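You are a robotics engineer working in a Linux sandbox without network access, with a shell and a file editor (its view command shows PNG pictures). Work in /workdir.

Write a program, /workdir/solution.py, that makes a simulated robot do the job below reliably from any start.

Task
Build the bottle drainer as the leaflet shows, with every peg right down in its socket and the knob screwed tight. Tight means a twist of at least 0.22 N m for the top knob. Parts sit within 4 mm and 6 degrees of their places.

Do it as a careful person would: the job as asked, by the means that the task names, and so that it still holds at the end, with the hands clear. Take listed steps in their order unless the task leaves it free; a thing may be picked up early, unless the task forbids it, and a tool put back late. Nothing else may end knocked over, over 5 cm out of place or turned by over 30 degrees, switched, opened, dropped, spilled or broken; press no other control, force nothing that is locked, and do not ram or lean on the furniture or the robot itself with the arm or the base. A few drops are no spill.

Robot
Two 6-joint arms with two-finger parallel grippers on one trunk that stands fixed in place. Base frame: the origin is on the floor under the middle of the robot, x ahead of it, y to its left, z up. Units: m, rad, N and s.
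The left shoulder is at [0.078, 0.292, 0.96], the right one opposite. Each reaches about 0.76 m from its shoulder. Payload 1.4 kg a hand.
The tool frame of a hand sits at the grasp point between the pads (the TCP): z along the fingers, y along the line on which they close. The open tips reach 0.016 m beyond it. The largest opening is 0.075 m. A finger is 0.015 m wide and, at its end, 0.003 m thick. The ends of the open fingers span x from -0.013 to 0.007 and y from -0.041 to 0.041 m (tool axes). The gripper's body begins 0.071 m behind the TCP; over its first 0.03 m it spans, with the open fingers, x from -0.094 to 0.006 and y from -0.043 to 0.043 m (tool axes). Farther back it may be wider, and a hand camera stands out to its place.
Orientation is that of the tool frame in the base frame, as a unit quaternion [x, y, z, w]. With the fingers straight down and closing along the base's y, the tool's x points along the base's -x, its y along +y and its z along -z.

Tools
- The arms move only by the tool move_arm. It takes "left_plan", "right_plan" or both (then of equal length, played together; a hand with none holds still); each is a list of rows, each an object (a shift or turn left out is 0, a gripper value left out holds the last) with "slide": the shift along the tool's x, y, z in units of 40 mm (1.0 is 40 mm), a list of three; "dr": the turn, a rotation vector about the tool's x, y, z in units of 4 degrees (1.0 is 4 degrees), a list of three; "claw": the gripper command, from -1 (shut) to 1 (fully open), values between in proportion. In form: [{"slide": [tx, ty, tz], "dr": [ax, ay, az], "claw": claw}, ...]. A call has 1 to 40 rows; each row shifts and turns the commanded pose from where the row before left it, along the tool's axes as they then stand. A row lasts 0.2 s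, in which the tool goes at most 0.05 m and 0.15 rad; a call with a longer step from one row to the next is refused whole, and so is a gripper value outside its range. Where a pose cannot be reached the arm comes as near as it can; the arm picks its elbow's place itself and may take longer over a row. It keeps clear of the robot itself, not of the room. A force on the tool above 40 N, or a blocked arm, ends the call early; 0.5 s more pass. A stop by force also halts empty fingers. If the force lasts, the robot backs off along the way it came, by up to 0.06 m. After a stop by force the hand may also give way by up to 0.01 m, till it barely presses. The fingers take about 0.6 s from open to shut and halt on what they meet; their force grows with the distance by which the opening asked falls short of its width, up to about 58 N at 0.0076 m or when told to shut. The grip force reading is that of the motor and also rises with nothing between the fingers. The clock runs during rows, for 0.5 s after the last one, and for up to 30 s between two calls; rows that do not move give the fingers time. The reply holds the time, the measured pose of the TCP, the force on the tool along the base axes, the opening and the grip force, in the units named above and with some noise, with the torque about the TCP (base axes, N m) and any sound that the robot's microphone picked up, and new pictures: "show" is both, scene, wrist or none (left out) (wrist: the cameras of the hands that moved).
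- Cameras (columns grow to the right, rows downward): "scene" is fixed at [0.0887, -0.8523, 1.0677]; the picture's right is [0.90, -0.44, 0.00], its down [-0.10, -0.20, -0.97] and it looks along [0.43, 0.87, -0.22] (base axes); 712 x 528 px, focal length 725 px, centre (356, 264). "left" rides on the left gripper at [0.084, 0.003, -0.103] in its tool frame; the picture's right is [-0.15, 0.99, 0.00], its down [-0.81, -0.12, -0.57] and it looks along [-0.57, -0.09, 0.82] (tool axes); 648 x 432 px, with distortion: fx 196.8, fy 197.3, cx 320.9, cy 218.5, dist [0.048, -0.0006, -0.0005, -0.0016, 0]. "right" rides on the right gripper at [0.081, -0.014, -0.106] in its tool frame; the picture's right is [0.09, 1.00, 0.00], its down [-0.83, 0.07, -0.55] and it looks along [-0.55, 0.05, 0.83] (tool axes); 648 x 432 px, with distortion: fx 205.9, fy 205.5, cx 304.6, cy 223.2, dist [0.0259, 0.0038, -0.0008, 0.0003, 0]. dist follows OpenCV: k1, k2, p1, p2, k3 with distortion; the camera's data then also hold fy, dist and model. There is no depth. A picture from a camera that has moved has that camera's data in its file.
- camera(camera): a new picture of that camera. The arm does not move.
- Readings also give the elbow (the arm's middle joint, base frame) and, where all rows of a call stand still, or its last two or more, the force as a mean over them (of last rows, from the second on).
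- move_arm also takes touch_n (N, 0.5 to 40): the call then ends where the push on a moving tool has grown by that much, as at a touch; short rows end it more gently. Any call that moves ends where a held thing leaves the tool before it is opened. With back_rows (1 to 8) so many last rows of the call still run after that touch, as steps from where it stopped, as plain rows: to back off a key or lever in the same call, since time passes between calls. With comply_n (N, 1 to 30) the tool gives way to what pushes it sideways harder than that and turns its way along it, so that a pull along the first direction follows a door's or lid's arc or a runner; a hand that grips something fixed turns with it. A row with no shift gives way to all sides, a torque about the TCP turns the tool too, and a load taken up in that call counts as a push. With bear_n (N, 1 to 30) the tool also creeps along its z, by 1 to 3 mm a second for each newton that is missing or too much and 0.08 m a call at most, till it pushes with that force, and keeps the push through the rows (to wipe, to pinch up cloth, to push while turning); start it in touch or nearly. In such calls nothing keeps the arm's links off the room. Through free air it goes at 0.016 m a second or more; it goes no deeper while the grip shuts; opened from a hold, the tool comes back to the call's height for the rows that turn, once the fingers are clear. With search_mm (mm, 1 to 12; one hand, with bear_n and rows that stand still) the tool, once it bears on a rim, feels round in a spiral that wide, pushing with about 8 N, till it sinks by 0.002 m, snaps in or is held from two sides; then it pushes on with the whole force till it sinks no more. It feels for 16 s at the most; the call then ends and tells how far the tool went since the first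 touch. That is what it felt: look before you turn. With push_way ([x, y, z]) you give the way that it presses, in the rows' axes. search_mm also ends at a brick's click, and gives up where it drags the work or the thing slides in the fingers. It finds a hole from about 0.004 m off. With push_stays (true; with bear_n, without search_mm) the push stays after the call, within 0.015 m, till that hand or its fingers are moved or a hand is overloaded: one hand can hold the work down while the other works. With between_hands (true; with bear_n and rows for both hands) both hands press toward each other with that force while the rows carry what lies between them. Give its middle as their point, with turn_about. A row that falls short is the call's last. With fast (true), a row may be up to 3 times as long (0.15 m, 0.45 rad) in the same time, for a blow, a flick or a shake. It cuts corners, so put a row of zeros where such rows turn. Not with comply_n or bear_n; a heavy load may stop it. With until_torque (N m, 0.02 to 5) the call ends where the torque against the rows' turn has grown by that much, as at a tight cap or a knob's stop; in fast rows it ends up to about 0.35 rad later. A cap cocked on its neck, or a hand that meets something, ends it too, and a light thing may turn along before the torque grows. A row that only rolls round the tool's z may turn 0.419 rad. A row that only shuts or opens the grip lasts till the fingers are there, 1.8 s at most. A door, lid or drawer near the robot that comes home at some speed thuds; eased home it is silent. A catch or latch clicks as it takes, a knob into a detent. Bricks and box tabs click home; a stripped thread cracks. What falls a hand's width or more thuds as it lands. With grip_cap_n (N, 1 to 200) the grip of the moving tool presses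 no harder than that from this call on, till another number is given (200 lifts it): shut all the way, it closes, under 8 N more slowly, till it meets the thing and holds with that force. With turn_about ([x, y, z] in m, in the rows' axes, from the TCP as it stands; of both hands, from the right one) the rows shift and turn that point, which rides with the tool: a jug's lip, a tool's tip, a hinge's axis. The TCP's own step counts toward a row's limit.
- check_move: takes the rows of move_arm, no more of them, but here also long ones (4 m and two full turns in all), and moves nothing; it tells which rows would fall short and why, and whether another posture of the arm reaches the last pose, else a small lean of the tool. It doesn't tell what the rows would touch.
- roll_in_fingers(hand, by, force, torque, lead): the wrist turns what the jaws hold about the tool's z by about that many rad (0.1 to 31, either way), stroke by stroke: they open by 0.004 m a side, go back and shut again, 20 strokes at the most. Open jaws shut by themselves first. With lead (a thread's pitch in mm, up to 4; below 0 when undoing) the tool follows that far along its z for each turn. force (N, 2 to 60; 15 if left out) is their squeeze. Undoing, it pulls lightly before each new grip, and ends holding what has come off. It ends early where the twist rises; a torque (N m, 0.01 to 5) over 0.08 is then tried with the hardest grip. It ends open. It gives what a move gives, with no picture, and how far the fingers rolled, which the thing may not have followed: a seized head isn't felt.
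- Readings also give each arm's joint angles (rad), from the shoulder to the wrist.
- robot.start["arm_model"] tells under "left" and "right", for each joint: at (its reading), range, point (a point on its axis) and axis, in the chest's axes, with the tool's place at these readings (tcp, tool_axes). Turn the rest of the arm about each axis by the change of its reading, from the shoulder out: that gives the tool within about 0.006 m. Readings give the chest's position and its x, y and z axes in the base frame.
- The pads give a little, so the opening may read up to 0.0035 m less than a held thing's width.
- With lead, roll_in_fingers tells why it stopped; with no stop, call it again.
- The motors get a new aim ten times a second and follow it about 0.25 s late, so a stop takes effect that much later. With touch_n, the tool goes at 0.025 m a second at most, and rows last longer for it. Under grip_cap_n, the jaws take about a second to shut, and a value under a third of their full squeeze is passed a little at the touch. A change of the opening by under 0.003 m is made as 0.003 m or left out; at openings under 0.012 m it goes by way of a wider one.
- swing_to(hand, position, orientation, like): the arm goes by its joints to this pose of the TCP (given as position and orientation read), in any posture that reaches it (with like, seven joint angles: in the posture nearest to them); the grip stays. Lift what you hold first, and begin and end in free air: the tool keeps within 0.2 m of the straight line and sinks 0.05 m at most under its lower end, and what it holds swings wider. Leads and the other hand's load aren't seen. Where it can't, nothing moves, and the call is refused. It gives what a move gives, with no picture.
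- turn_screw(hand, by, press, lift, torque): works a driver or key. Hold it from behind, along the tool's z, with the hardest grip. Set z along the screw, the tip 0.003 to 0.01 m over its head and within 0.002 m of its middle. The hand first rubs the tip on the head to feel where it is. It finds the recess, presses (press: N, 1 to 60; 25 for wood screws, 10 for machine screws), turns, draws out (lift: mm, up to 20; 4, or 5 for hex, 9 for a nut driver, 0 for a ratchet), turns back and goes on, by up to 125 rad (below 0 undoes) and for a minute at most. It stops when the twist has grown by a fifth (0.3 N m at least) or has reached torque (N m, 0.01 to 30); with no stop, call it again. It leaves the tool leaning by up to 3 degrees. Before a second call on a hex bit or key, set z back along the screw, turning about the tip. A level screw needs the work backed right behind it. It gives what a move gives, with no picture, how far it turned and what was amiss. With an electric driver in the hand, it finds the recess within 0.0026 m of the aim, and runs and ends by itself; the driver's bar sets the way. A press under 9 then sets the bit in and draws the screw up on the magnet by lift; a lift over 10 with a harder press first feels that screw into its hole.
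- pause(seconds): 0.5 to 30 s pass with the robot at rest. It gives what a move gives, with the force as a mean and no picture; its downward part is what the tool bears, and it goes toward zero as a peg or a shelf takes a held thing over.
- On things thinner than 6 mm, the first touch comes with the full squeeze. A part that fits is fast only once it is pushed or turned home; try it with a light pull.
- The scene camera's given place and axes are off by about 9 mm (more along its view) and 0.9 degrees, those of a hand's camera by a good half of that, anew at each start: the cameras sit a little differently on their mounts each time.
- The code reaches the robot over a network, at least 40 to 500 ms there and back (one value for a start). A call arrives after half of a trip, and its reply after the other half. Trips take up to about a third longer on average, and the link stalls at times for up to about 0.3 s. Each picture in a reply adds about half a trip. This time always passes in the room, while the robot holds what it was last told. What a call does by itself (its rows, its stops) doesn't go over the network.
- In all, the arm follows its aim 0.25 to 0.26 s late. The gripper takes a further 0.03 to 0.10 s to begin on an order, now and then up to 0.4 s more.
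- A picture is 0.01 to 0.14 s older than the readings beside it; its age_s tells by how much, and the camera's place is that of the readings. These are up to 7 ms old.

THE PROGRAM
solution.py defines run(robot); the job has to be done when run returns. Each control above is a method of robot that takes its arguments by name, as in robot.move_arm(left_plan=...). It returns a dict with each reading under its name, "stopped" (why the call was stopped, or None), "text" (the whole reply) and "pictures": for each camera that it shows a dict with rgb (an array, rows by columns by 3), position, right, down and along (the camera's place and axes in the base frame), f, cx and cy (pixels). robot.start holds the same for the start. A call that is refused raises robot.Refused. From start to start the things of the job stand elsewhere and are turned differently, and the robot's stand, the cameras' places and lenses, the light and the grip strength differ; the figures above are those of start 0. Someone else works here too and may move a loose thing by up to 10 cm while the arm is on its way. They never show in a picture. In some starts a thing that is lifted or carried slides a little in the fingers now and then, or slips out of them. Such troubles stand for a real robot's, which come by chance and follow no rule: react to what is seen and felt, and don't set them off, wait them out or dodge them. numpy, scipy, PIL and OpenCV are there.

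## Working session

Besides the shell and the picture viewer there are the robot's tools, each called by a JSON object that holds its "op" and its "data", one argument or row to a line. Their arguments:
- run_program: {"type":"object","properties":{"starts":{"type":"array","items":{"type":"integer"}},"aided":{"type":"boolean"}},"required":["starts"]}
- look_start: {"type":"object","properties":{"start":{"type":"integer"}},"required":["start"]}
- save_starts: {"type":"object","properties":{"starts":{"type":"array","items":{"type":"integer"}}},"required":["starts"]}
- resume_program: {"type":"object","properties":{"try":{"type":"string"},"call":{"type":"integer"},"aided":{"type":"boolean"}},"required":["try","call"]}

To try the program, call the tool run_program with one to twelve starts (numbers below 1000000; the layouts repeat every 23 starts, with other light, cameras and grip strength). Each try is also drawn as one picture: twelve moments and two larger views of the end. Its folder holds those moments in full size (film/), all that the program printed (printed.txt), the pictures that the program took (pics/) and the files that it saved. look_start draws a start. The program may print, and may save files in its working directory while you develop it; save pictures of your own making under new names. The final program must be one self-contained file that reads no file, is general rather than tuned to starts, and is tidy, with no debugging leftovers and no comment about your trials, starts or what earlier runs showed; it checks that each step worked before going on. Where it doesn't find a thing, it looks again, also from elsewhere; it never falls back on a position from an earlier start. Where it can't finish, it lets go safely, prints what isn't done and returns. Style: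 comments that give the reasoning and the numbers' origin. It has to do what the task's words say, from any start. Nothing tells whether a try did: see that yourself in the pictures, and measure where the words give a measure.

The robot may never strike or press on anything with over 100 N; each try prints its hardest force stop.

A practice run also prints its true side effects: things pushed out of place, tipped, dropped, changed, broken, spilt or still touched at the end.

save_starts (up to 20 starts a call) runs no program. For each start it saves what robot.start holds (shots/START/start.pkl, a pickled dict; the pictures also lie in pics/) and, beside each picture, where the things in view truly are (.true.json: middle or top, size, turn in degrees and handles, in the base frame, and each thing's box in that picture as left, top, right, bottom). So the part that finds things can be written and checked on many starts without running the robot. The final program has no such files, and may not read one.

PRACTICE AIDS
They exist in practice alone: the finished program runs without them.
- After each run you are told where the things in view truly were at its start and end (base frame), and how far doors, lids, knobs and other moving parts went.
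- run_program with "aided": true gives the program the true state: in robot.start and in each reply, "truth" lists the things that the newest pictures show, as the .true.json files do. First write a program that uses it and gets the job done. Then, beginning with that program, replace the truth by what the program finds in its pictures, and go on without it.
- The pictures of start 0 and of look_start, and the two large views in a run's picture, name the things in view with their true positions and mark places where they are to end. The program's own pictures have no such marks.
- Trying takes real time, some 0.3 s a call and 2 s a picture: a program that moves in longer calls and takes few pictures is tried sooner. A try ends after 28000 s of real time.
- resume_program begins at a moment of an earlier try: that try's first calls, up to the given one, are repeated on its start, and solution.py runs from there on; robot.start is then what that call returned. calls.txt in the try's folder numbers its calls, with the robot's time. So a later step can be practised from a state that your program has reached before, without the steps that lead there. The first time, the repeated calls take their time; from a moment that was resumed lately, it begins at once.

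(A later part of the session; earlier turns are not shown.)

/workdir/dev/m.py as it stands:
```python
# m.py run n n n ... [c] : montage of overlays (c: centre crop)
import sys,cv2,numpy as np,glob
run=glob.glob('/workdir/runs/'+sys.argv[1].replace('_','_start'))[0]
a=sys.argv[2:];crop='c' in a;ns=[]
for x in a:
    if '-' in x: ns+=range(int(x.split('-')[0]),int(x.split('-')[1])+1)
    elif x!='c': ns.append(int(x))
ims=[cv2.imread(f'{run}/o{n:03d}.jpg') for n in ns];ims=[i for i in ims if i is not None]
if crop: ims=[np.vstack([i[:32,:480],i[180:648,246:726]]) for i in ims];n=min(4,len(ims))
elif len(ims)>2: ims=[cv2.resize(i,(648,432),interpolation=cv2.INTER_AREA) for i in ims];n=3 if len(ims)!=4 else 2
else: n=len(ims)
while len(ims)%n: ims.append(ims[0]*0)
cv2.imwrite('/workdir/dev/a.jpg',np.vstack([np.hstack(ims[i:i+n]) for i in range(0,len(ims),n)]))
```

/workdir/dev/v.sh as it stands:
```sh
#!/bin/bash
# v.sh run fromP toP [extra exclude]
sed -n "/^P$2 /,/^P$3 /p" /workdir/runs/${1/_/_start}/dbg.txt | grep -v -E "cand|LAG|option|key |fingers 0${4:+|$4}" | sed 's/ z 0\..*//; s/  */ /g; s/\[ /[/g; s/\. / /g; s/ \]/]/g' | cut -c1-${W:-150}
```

View /workdir/dev/a.jpg

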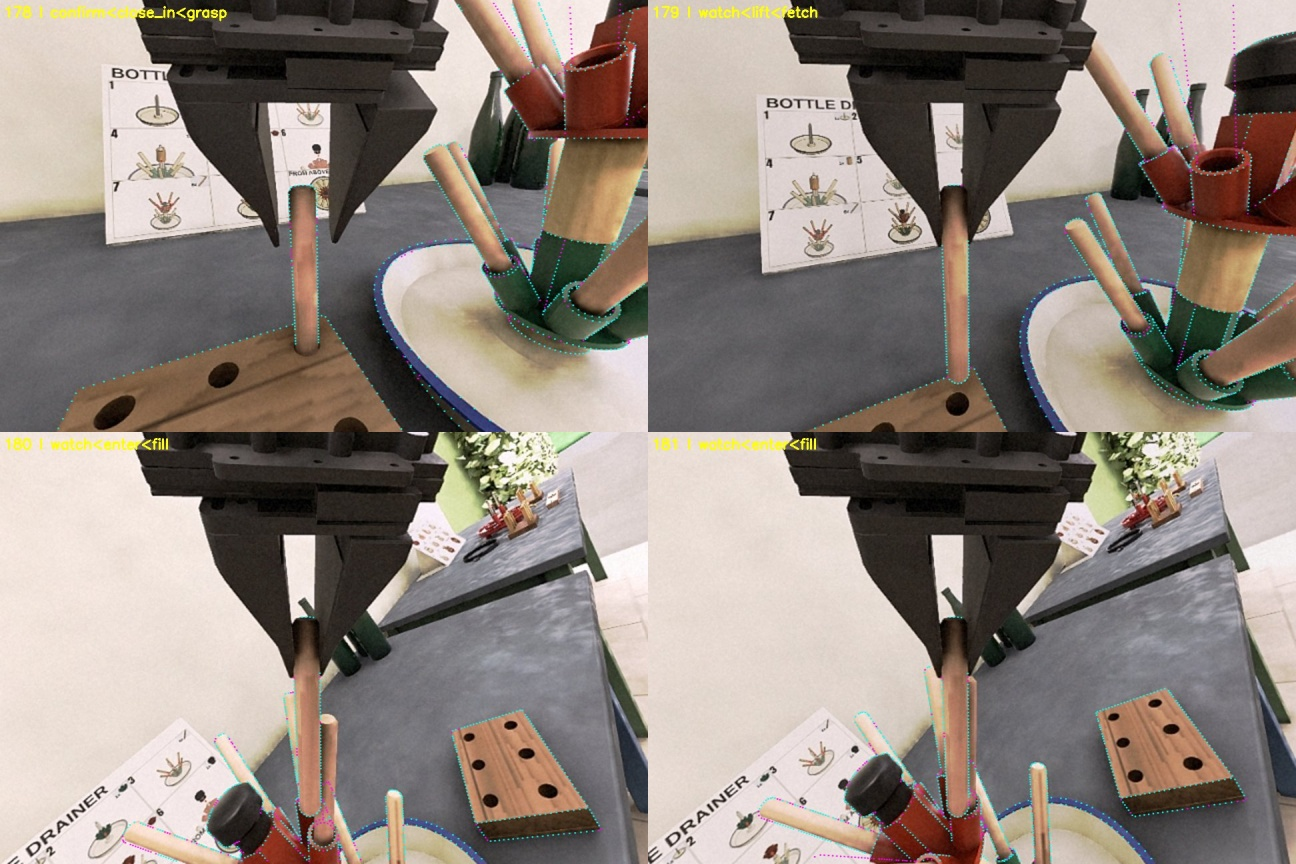

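```bash
cd /workdir/dev && W=260 bash v.sh 043_214 163 172 | grep -v -E "second try|push|near| in " | head -90; python m.py 043_214 165,167,168,170
```

```text
P163 c699 t1377 right confirm<close_in<grasp [0.2 -0.1 0.1] dis 0.79/837 red 0.73/532 spa 0.86/24 kno 0.87/56 rac 0.80/21 peg 0.88/79 peg 0.94/81 peg 0.79/92 peg 0.86/92 peg 0.86/78 peg 0.79/11 peg 0.95/22 peg 0.91/9
 at grasp [-0.3 0.8 0.6]
 shut 0.0356 0.0363
 walk 9 -0.4 8.9 [-0.4 -3.1 1] [11 0.8 -7] 0.3 0.0
 walk 8 2.2 9.4 [-2.3 0.2 -1.6] [-12.2 -3.2 -7.2] 0.16 0.0
 walk 7 -1.7 9.0 [-1.7 -1.5 0.9] [9.5 -0.5 -5.8] 0.36 0.0
 walk 6 1.0 9.2 [-0.9 -1.7 -1.9] [-10.1 -2.3 -7.5] 0.45 0.0
 walk 5 -2.0 8.8 [-2.1 -2.3 0.8] [6.1 -3.3 -4.4] 0.38 0.0
 walk 4 3.1 9.5 [-3.3 1.9 -2.2] [-11.5 -3 -8.1] 0.28 0.0
 walk 3 -1.7 9.1 [-1.6 -0.9 1.1] [7.6 1 -6.6] 0.44 0.0
 walk 2 1.1 9.3 [-1.2 1.6 -2.1] [-9.9 -2.3 -7.8] 0.21 0.0
 walk 1 -3.6 8.6 [-3.5 -0.5 -0.4] [6.9 -0.3 -6.3] 0.25 0.0
 walk 1 4.5 9.5 [-4.4 -3.4 -2.4] [-12.2 -3 -6.3] 0.11 0.0
 likeliest dish [421, 421, 161, -41, 33, 90, 424, 425, 135, 10]
 likeliest dish [420, 420, 216, 22, 8, 56, 425, 425, 165, 17]
P164 c713 t1411 right let_go<shove<plan [0.2 0.4 -0.3] dis 0.79/891 gre 0.81/189 red 0.76/585 spa 0.82/26 kno 0.90/56 peg 0.85/78 peg 0.92/92 peg 0.98/39 peg 0.86/85 peg 0.89/92 peg 0.96/34 peg 0.73/68
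 turned 67 [0.553 -0.019]
 vs truth dis [2.7 2.9 0] 2.4; gre [2 2.8 0.8] -0.0; red [2.3 2.7 0.4] -0.7; peg [2.5 3.3 0.8]; peg [-50.9 33.6 1.2]; peg [2.4 2.4 0.8]; peg [2.8 3 0.8]; peg [1.7 3.1 0.9]; peg [2.1 3.6 0.2]; peg [2.7 3.2 0.8]; peg [2.6 1.9 0.3]; peg [2.7 3.1 0.4]; peg [2.1 3.
 costs [np.float64(11.6), np.float64(inf)] ('right', 70)
 better place [0 0 0.09 0.25 0.31 0.43 0.39 0.35 0.21 0.14 0.04]
 swing plan knob -120 [0.004 -0.001 0] right 3.2 0.75 53
P165 c716 t1423 right confirm<grasp<shove [-0.2 -0.1 -0.1] red 0.60/485 kno 0.51/41 rac 0.02/5 peg 0.96/23 peg 0.73/92 peg 0.23/78 peg 0.66/85 peg 0.54/27 peg 0.76/10
P166 c718 t1426 right confirm<close_in<grasp [-0.2 -0.5 -0.1] dis 0.68/845 gre 0.82/233 red 0.58/517 spa 0.80/32 kno 0.84/24 rac 0.35/6 peg 0.80/26 peg 0.55/13 peg 0.92/80 peg 0.68/92 peg 0.15/92 peg 0.75/70 peg 0.25/3 peg 0.85/74
 at grasp [2.1 0.7 0.1]
 shut 0.036 0.0363
 walk 9 0.1 9.0 [0.1 -4.7 0.5] [9.3 -0.9 -6.5] 0.29 0.0
 walk 8 0.8 9.2 [-0.8 -0 -1.5] [-10.1 -3.9 -7] 0.19 0.0
 walk 7 1.2 9.4 [1.2 -3.7 1.2] [11.2 -0.2 -6] 0.31 0.0
 walk 6 1.3 9.7 [-1.6 1.3 -1.8] [-9.8 -1.5 -9] 0.38 0.0
 walk 5 -1.8 9.4 [-1.6 -1.7 1.2] [10.3 -0.1 -5.3] 0.43 0.0
 walk 4 2.3 9.8 [-2.4 1 -2.2] [-12.2 -2.3 -7.5] 0.28 0.0
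 walk 3 -2.7 9.3 [-2.7 0.2 1.8] [11.4 3 -5.9] 0.59 0.0
 walk 2 1.3 9.5 [-1.3 1.2 -2.1] [-11.8 -1.5 -9.2] 0.28 0.0
 walk 1 -4.9 8.5 [-5 0.8 -0.4] [3.8 -2.4 -6.6] 0.15 0.0
 walk 1 4.7 9.5 [-4.8 -2.7 -2.3] [-13.7 -3.4 -6.1] 0.03 0.0
 likeliest dish [350, 346, 182, -15, -9, 200, 331, 331, 115, -16]
 likeliest dish [352, 348, 254, -15, 5, 335, 335, 335, 97, -16]
P167 c732 t1461 right let_go<shove<plan [0.2 0.5 -0.3] dis 0.71/868 gre 0.84/242 red 0.62/522 spa 0.71/31 kno 0.85/32 rac 0.93/94 peg 0.86/36 peg 0.46/12 peg 0.90/83 peg 0.82/92 peg 0.19/92 peg 0.84/71 peg 0.40/8 peg 0.94/69
 turned 3 [0.549 -0.019]
 vs truth dis [2.1 3.8 0.1] 1.4; gre [2.3 3.5 0.9] -0.1; red [2 3.6 0.4] -0.7; peg [2.5 3.3 1.2]; peg [30 58.2 1.1]; peg [2.2 4 0.7]; peg [3.2 4.1 1.2]; peg [2.4 4.4 0.5]; peg [2 3.2 0.1]; peg [2.4 3.4 0.5]; peg [1.5 3.1 -0]; peg [2.7 3.9 0.5]; peg [1.7 3.7 0.
 costs [np.float64(2.3), np.float64(7.9)] ('left', 55)
 better place [0.33 0.41 0.58 0.54 0.48 0.31 0.19 0 0 0 0]
 swing plan knob -90 [0.007 -0.001 0] right 1.6 1 56
P168 c735 t1475 right confirm<grasp<shove [-0.4 -0.4 -0.4] red 0.56/624 kno 0.57/61 peg 0.43/33 peg 0.52/66 peg 0.09/92 peg 0.69/45 peg 0.78/91 peg 0.91/48
P169 c737 t1478 right confirm<close_in<grasp [0 -0 0.] dis 0.61/911 gre 0.87/220 red 0.45/568 spa 0.76/26 kno 0.88/57 rac 0.58/13 peg 0.92/83 peg 0.92/25 peg 0.61/29 peg 0.10/93 peg 0.57/17 peg 0.31/90 peg 0.90/84 peg 0.69/10
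 at grasp [-0.8 1 -0.7]
 shut 0.036 0.0363
 walk 9 0.3 9.1 [0.3 -3 0.9] [11 0.3 -6.5] 0.37 0.0
 walk 8 0.8 9.2 [-0.3 -3.3 -1.6] [-8.3 -1.6 -7.4] 0.26 0.0
 walk 7 -1.0 9.0 [-1.4 -2.4 0.8] [8.8 -3.4 -6.5] 0.37 0.0
 walk 6 2.0 9.4 [-1.9 -1.2 -1.7] [-9.8 -2.2 -9] 0.29 0.0
 walk 5 -1.8 9.1 [-2 -2.2 1.2] [9.3 -0.6 -5.7] 0.39 0.0
 walk 4 0.9 9.2 [-0.9 0.1 -1.9] [-10.2 -2.1 -9.8] 0.2 0.0
 walk 3 -1.2 9.0 [-1.2 -2.1 1.2] [11.1 1.5 -7.1] 0.28 0.0
 walk 2 1.6 9.3 [-1.6 0.8 -2] [-11.7 -2.1 -8.6] 0.2 0.0
 walk 1 -3.8 8.5 [-3.8 -0.9 -0.1] [4 -3.2 -6.6] 0.25 0.0
 walk 1 3.8 9.3 [-3.6 -3.5 -1.9] [-9.4 -0.5 -9.4] -0.09 0.0
 likeliest dish [316, 316, 214, -11, -7, 121, 263, 253, 60, -82]
 likeliest dish [317, 314, 235, -27, 1, 149, 264, 255, 79, -42]
P170 c751 t1513 right let_go<shove<plan [0.1 0.2 -0.2] dis 0.65/906 gre 0.84/204 red 0.53/579 spa 0.87/26 kno 0.89/57 peg 0.81/74 peg 0.95/29 peg 0.80/35 peg 0.11/93 peg 0.57/22 peg 0.55/87 peg 0.89/82 peg 0.31/3
 turned 2 [0.553 -0.02]
 vs truth dis [2.6 3.8 0.1] 0.6; gre [2 4 0.9] 0.0; red [2.3 3.5 0.4] 0.3; peg [1.8 3.8 0.8]; peg [57 -23.1 1]; peg [2.5 4 0.4]; peg [1.4 3.4 1.1]; peg [2.7 4.1 0.6]; peg [2 2.9 -0]; peg [1.7 4.3 1]; peg [1.7 3.6 0.1]; peg [2.2 4.1 1]; peg [2.2 3.7 0.1]; spa [
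 costs [np.float64(0.9), np.float64(1.0)] ('left', 30)
P171 c755 t1533 left confirm<grasp<take [-0.7 0.4 -0.3] dis 0.68/883 gre 0.69/424 red 0.61/308 spa 0.76/44 rac 0.89/212 peg 0.84/21 peg 0.87/7 peg 0.70/77 peg 0.15/45 peg 0.74/64 peg 0.90/72 peg 0.81/35 peg 0.76/43
P172 c757 t1536 left confirm<close_in<grasp [0.1 0.4 -0.1] dis 0.69/725 gre 0.69/375 red 0.64/184 spa 0.75/34 rac 0.87/238 peg 0.79/32 peg 0.72/51 peg 0.08/15 peg 0.84/31 peg 0.84/81 peg 0.74/19 peg 0.86/9Traceback (most recent call last):
  File "/workdir/dev/m.py", line 7, in <module>
    elif x!='c': ns.append(int(x))
                           ~~~^^^
ValueError: invalid literal for int() with base 10: '165,167,168,170'
```

```bash
cd /workdir && grep -h lowered runs/03[479]_*/dbg.txt runs/04[03]_*/dbg.txt 2>/dev/null | tr -d '[]' | awk '{d=sqrt($2*$2+$3*$3); f=sqrt($6*$6+$7*$7+$8*$8); printf "%.1f %.0f %.0f f%.1f\n", d, $4, $5, f}' | sort -n | tail -12; echo; grep -E "on stud|swung|pulled|>>|TROUBLE|near|crossed|at 10" runs/043_start210/dbg.txt | grep -B12 -A12 "caught" | cut -c1-150 | head -70; grep -E "TROUBLE" runs/043_start216/dbg.txt runs/043_start213/dbg.txt runs/043_start207/dbg.txt | cut -c1-200
```

```text
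1.7 -98 161 f0.7
1.8 -108 111 f0.9
1.8 -135 181 f1.5
1.8 -64 66 f1.3
1.9 -110 114 f1.1
1.9 -114 163 f1.4
2.0 -22 24 f1.1
2.0 -66 65 f4.3
2.4 -111 164 f0.6
2.8 -155 178 f0.7
22.0 -44 122 f18.5
36.1 -123 179 f16.0

   near [ 1.  -0.1  2.6]
   at 10 [-0.6  0.3 11.7]
   near [-0.2 -0.2  7.4]
   near [-0.9  0.3  5.6]
   near [-1.1 -0.4  2.8]
   at 10 [-0.7 -0.9 10.1]
   near [-1.  -0.2  8.1]
   near [ 1.2 -0.4  4.6]
   near [ 0.4 -0.2  1.4]
   on stud [-0.1 -0.4  0.4] [1.2 0.1 5.8]
   swung [-1.3 -2.   2.6] [ 0.03 -0.02  0.02] 0.0338
   pulled 26.9 [ 0.2  0.1 -1.9]
TROUBLE fit the knob the knob has not caught the thread P 74 c 343 start_knob<fill<<lambda><persist
   crossed 0.7 31 [ 2.  -0.  -1.6] [-0.1 -4.4  0. ]
   at 10 [ 2.   0.1 10.9]
   near [-0.4  1.   7.6]
   near [-0.5  0.6  5.8]
   near [3.1 0.5 3.1]
   near [ 1.  -0.1  2.1]
   on stud [ 0.7 -1.9 -1.4] [ 0.9 -0.5  6.7]
   swung [-3.6 -3.   3.1] [-0.01  0.    0.01] 0.0338
   pulled 23.9 [-0.3  0.4 -2. ]
TROUBLE fit the knob the knob has not caught the thread P 78 c 360 start_knob<fill<<lambda><persist
   crossed 0.73 31 [ 1.6 -0.  -1.4] [ 0.  -4.5  0. ]
   at 10 [-0.   0.5 11.8]
   near [1.5 0.9 7.4]
   near [-0.7  1.6  5.2]
   near [0.6 1.3 4.5]
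   on stud [-0.7 -0.4  0.9] [ 1.6 -0.5  5.7]
   swung [-1.9 -2.8  2.5] [-0.01  0.03  0.02] 0.0338
   pulled 23.6 [ 0.4 -0.5 -1.9]
TROUBLE fit the knob the knob has not caught the thread P 82 c 376 start_knob<fill<<lambda><persist
   crossed 0.76 30 [ 2.  -0.  -0.8] [-0.  -5.2 -0. ]
   at 10 [ 1.5 -1.5  8.2]
   near [ 1.  -2.   5.6]
   near [-0.2 -1.3  4.3]
   near [ 0.3 -0.9  2.3]
   on stud [-0.3  0.   0.2] [ 0.4 -1.   6.9]
   swung [-2.2 -2.4  2.3] [ 0.09 -0.05  0.03] 0.0338
   pulled 0.5 [  0.5  -2.1 -13.4]
   swung [-2.8 -3.3  0.7] [-0.09 -0.01  0.08] 0.0342
   swung [-2.1 -1.7  1.1] [-0.01 -0.06  0.01] 0.0346
   swung [-1.4 -0.9  1. ] [ 0.   -0.06  0.04] 0.0342
   swung [-2.2 -2.5  0.8] [ 0.05 -0.08  0.08] 0.0346
runs/043_start216/dbg.txt:TROUBLE fit peg 6 in the red hub the peg did not go in P 169 c 745 enter<fill<persist
runs/043_start216/dbg.txt:TROUBLE fit peg 6 in the red hub the peg did not go in P 173 c 763 enter<fill<persist
runs/043_start216/dbg.txt:TROUBLE fit peg 6 in the red hub the peg did not go in P 177 c 780 enter<fill<persist
runs/043_start213/dbg.txt:TROUBLE fit the red hub the red hub does not pass onto the hexagon P 74 c 334 enter<fill<<lambda><persist
runs/043_start207/dbg.txt:TROUBLE fit the green hub the left arm stopped short (stopped in row 7 (left hand): the held thing left the tool; the commanded pose is now the measured one) P 3 c 36 play<fo
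runs/043_start207/dbg.txt:TROUBLE fit the knob the knob may have slid in the fingers P 70 c 336 watch<lift<fetch<fill<<lambda><persist
```

```bash
cd /workdir/dev && W=200 bash v.sh 043_216 166 183 | grep -v -E "second try|push" | head -110; python m.py 043_216 169 173 177 181
```

```text
P166 c730 t1484 left confirm<close_in<grasp [-0 -0.2 -0.2] dis 0.77/175 gre 0.79/86 rac 0.83/160 peg 0.84/58
 at grasp [-2 -0.3 -1.5]
 shut 0.0106 0.0123
P167 c733 t1488 left watch<lift<fetch [-0.1 -0.4 -0.3] dis 0.70/293 gre 0.68/184 rac 0.82/58 peg 0.82/30 peg 0.76/66 peg 0.94/81 peg 0.93/5
 in hand [34.1 -0.1 89.5] [-0.344 -0.001 -0.939] x [-0.1 -0.1 0.3 -0.8 -4.7 0.2] gap 0.0106
P168 c735 t1494 left watch<enter<fill [-0.4 -0.7 0] dis 0.71/900 gre 0.79/223 red 0.67/559 spa 0.66/27 kno 0.77/44 rac 0.81/143 peg 0.75/49 peg 0.65/80 peg 0.80/64 peg 0.77/43 peg 0.86/50 peg 0.82/81 
 in hand [34.4 0 89.4] [-0.347 -0.001 -0.938] x [0.2 0 0.2 -1.3 -1.2 0.5] gap 0.0106
 at 30 [3.9 -1.7 32.6]
 tip -0.4
P169 c737 t1497 left watch<enter<fill [0 -0.2 0] dis 0.72/933 gre 0.77/242 red 0.69/566 spa 0.72/30 kno 0.81/46 rac 0.84/115 peg 0.74/50 peg 0.67/85 peg 0.79/67 peg 0.79/44 peg 0.83/54 peg 0.67/81 peg
 in hand [34.4 -0 89.4] [-0.347 -0.001 -0.938] x [0.2 -0 0.2 -1.1 -1.2 0.4] gap 0.0106
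 at 10 [-0.9 -0.5 16.4]
 near [-3.5 1 13.3]
 near [-1.3 -0.7 11]
 near [1.2 -2.3 6.4]
 near [0.7 0.2 2.9]
 in [-0.5 0.3 0.7] [-0.2 0.3 0] [-2.5 0.5 0.4]
 in [0.1 0.3 -0.8] [-0.1 0.3 -0] [-1.5 1.6 1.6]
 in [-0.8 0.9 -0.7] [-0.2 0.4 -0.1] [-1.1 0.6 0.4]
 in [-1.8 2 -1.7] [-0.2 0.6 0.1] [-1.6 1.2 1.4]
TROUBLE fit peg 6 in the red hub the peg did not go in P 169 c 745 enter<fill<persist
P170 c749 t1523 right cross_check<fill<persist [0.3 -0.1 0.1] dis 0.64/616 gre 0.69/207 red 0.57/333 spa 0.79/28 kno 0.85/24 rac 0.52/67 peg 0.72/33 peg 0.60/40 peg 0.81/33 peg 0.94/18 peg 0.59/22 peg
 likeliest peg [-3, -2, 34, 34, 34, 1, -5]
 crossed 0.9 57 [0.9 -0 -0.2] [-0.4 -0.4 0.1]
P171 c750 t1523 left cross_check<fill<persist [0.4 -0.1 0.1] dis 0.67/976 gre 0.60/380 red 0.67/391 spa 0.80/26 kno 0.83/30 rac 0.77/89 rac 0.75/19 peg 0.87/67 peg 0.69/64 peg 0.66/41 peg 0.61/21 peg 
 in hand [34.2 -0.4 89.1] [-0.337 0.004 -0.941] x [-15.2 -0.4 7.1 8.9 -185.5 6.3] gap 0.0106
P172 c753 t1535 left watch<enter<fill [0.5 1.1 0.5] dis 0.72/908 gre 0.78/229 red 0.68/559 spa 0.70/28 kno 0.84/44 rac 0.79/144 peg 0.74/49 peg 0.67/80 peg 0.82/64 peg 0.80/43 peg 0.84/50 peg 0.74/82 
 in hand [34.6 -0.1 89.1] [-0.343 0.001 -0.939] x [-14.8 -0.1 7 5.4 -179.6 6] gap 0.0109
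 at 30 [3.4 -1.1 31.6]
P173 c755 t1538 left watch<enter<fill [-0.7 -1.2 -0.6] dis 0.70/959 gre 0.74/274 red 0.66/551 spa 0.70/36 kno 0.78/46 rac 0.82/124 peg 0.54/49 peg 0.70/87 peg 0.82/67 peg 0.78/43 peg 0.76/60 peg 0.81/
 in hand [34.5 -0.1 89.1] [-0.342 0.001 -0.94] x [-14.9 -0.1 7 5.7 -179.8 6.1] gap 0.0109
 at 10 [4.1 2.4 10.7]
 near [2.5 1.1 6.8]
 near [-0.5 1.3 5.8]
 near [-1.2 0.8 3]
 near [-1.2 0.3 2.3]
 in [-2.8 2 1.8] [-0.2 0.7 0.4] [-1.4 0.9 -0.3]
 in [-1 -0.2 -0.9] [-0.2 0.1 -0.1] [0.5 0.6 0.6]
 in [-0.2 0.3 -2.9] [-0.2 0.2 -0] [-0.2 -0.8 1]
 in [-1.8 1.2 -3] [-0.3 0.4 -0.3] [-2.9 0.4 0.7]
TROUBLE fit peg 6 in the red hub the peg did not go in P 173 c 763 enter<fill<persist
P174 c767 t1562 right cross_check<fill<persist [0.3 0.1 0.1] dis 0.61/629 gre 0.66/222 red 0.55/329 spa 0.69/28 kno 0.86/24 rac 0.54/67 peg 0.68/33 peg 0.57/40 peg 0.78/34 peg 0.92/23 peg 0.54/22 peg 
 likeliest peg [1, -4, 33, 33, 33, -2, -7]
 crossed 0.9 56 [0.2 -0 -0.4] [-0.1 0.1 0]
P175 c768 t1562 left cross_check<fill<persist [0.4 0.1 0] dis 0.68/977 gre 0.61/381 red 0.69/392 spa 0.83/26 kno 0.89/30 rac 0.78/89 rac 0.76/19 peg 0.87/68 peg 0.79/65 peg 0.67/41 peg 0.60/21 peg 0.5
 in hand [34.4 -0 89] [-0.341 0 -0.94] x [-0.1 0.1 -0.1 -1.4 -2 0] gap 0.0109
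P176 c771 t1574 left watch<enter<fill [0.3 1.1 0.4] dis 0.73/891 gre 0.78/201 red 0.69/577 spa 0.62/22 kno 0.82/45 rac 0.83/131 peg 0.75/50 peg 0.80/82 peg 0.82/65 peg 0.74/44 peg 0.81/39 peg 0.70/82 
 in hand [34.7 0.1 89] [-0.345 -0.002 -0.939] x [0.3 0.3 -0.1 -3.2 2.9 0.7] gap 0.0109
 at 30 [-0.4 1.7 30.7]
P177 c773 t1577 left watch<enter<fill [-0.2 -1.4 -0.3] dis 0.71/936 gre 0.76/239 red 0.68/572 spa 0.65/28 kno 0.82/47 rac 0.83/117 peg 0.67/50 peg 0.73/86 peg 0.80/68 peg 0.79/44 peg 0.82/54 peg 0.71/
 in hand [34.8 0.1 88.9] [-0.346 -0.002 -0.938] x [0.3 0.2 -0.1 -2.9 4.1 0.6] gap 0.0109
 at 10 [-0.2 3.2 13.1]
 near [0.2 2 8.8]
 near [-0.5 1 5.5]
 near [-2.1 1.4 3.8]
 in [-3.3 1.4 -0.4] [-0.3 0.3 -0] [-1.2 0.8 0.4]
 in [-3 1.3 -0.4] [-0.3 0.2 -0] [-1.6 0.8 0.6]
 in [-4.2 2.7 -0.7] [-0.2 0.5 0.1] [-1.2 1.3 0.1]
 in [-4.7 3.7 -1.1] [-0.3 0.7 0.2] [-2.9 0.2 4.3]
TROUBLE fit peg 6 in the red hub the peg did not go in P 177 c 780 enter<fill<persist
P178 c784 t1600 right cross_check<fill<persist [0.1 0.1 0] dis 0.62/629 gre 0.68/223 red 0.55/330 spa 0.72/28 kno 0.85/24 rac 0.65/67 peg 0.70/33 peg 0.56/40 peg 0.75/34 peg 0.94/24 peg 0.59/22 peg 0.
 likeliest peg [-3, -3, 36, 36, 36, 3, -4]
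 crossed 0.93 57 [0.3 -0 -0.2] [-0.4 -0.1 0.1]
P179 c785 t1600 left cross_check<fill<persist [0.1 -0 -0.1] dis 0.66/981 gre 0.60/382 red 0.66/395 spa 0.77/26 kno 0.89/31 rac 0.78/90 rac 0.77/19 peg 0.86/68 peg 0.66/65 peg 0.70/41 peg 0.56/21 peg 0
 in hand [34.5 -0.1 89] [-0.34 -0 -0.94] x [-15.3 -0.2 7.4 1.1 -180.8 -1.3] gap 0.0109
P180 c788 t1612 left watch<enter<fill [0.3 1.1 0.5] dis 0.73/907 gre 0.79/224 red 0.70/563 spa 0.63/27 kno 0.83/45 rac 0.81/136 peg 0.80/49 peg 0.71/81 peg 0.83/64 peg 0.76/43 peg 0.85/51 peg 0.72/82 
 in hand [34.8 0.1 89] [-0.346 -0.002 -0.938] x [-14.9 0 7.4 -1.1 -175.2 -1.2] gap 0.0109
 at 30 [2.8 -1.2 30.6]
P181 c790 t1615 left watch<enter<fill [-0.4 -1.3 -0.4] dis 0.71/952 gre 0.75/264 red 0.68/560 spa 0.72/33 kno 0.84/46 rac 0.82/120 peg 0.69/49 peg 0.68/86 peg 0.77/67 peg 0.80/44 peg 0.82/59 peg 0.72/
 in hand [34.7 0.1 89] [-0.344 -0.002 -0.939] x [-15 -0 7.5 -0.7 -176.5 -1.2] gap 0.0109
 at 10 [1.5 0.6 11.8]
 near [2.7 -2.1 5.2]
 near [2.4 -1.2 4.1]
 near [0.8 -1.5 2.3]
 in [0.6 -0.4 -1.5] [-0.2 0.2 0.1] [0.1 -0.4 1.6]
 in [1.6 -0.3 -2.7] [-0.1 0.1 0] [-1.4 2.3 -0.2]
 in [0.4 0.5 -4.2] [-0 0.4 0] [0 -0.3 0.8]
 in [-0.3 -0.4 -5.1] [-0.2 0.3 0] [-0.6 -1 0.3]
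P182 c810 t1647 left release<fill<persist [-0.1 -0.5 -0] dis 0.71/1093 gre 0.72/380 red 0.69/555 spa 0.77/44 kno 0.66/50 rac 0.81/83 peg 0.78/91 peg 0.84/72 peg 0.81/45 peg 0.72/73 peg 0.70/87 peg 0.7
 vs truth dis [0.6 2.1 1.5] 4.3; gre [0.7 1.9 2.2] 0.3; red [-0 2.3 1.8] 0.4; peg [0.3 2.2 2.4]; peg [2.2 0.9 1.8]; peg [1.4 1.5 2.6]; peg [1.1 1.9 2.2]; peg [1.1 1.7 2.5]; peg [0.6 2.1 2.4]; peg [0.8
 likeliest peg [35, 28, 27, 26, 23, 23]
 proud -1.4 0.7 87 0.7
done fit peg 6 in the red hub 1650.5
P183 c814 t1665 right look_at<inspect<<lambda> [-0.3 0.1 -0] dis 0.69/596 red 0.68/505 kno 0.68/43 rac 0.83/117 peg 0.64/49 peg 0.88/61 peg 0.91/15 peg 0.68/45 peg 0.80/27 peg 0.82/27 peg 0.84/61 peg 
```

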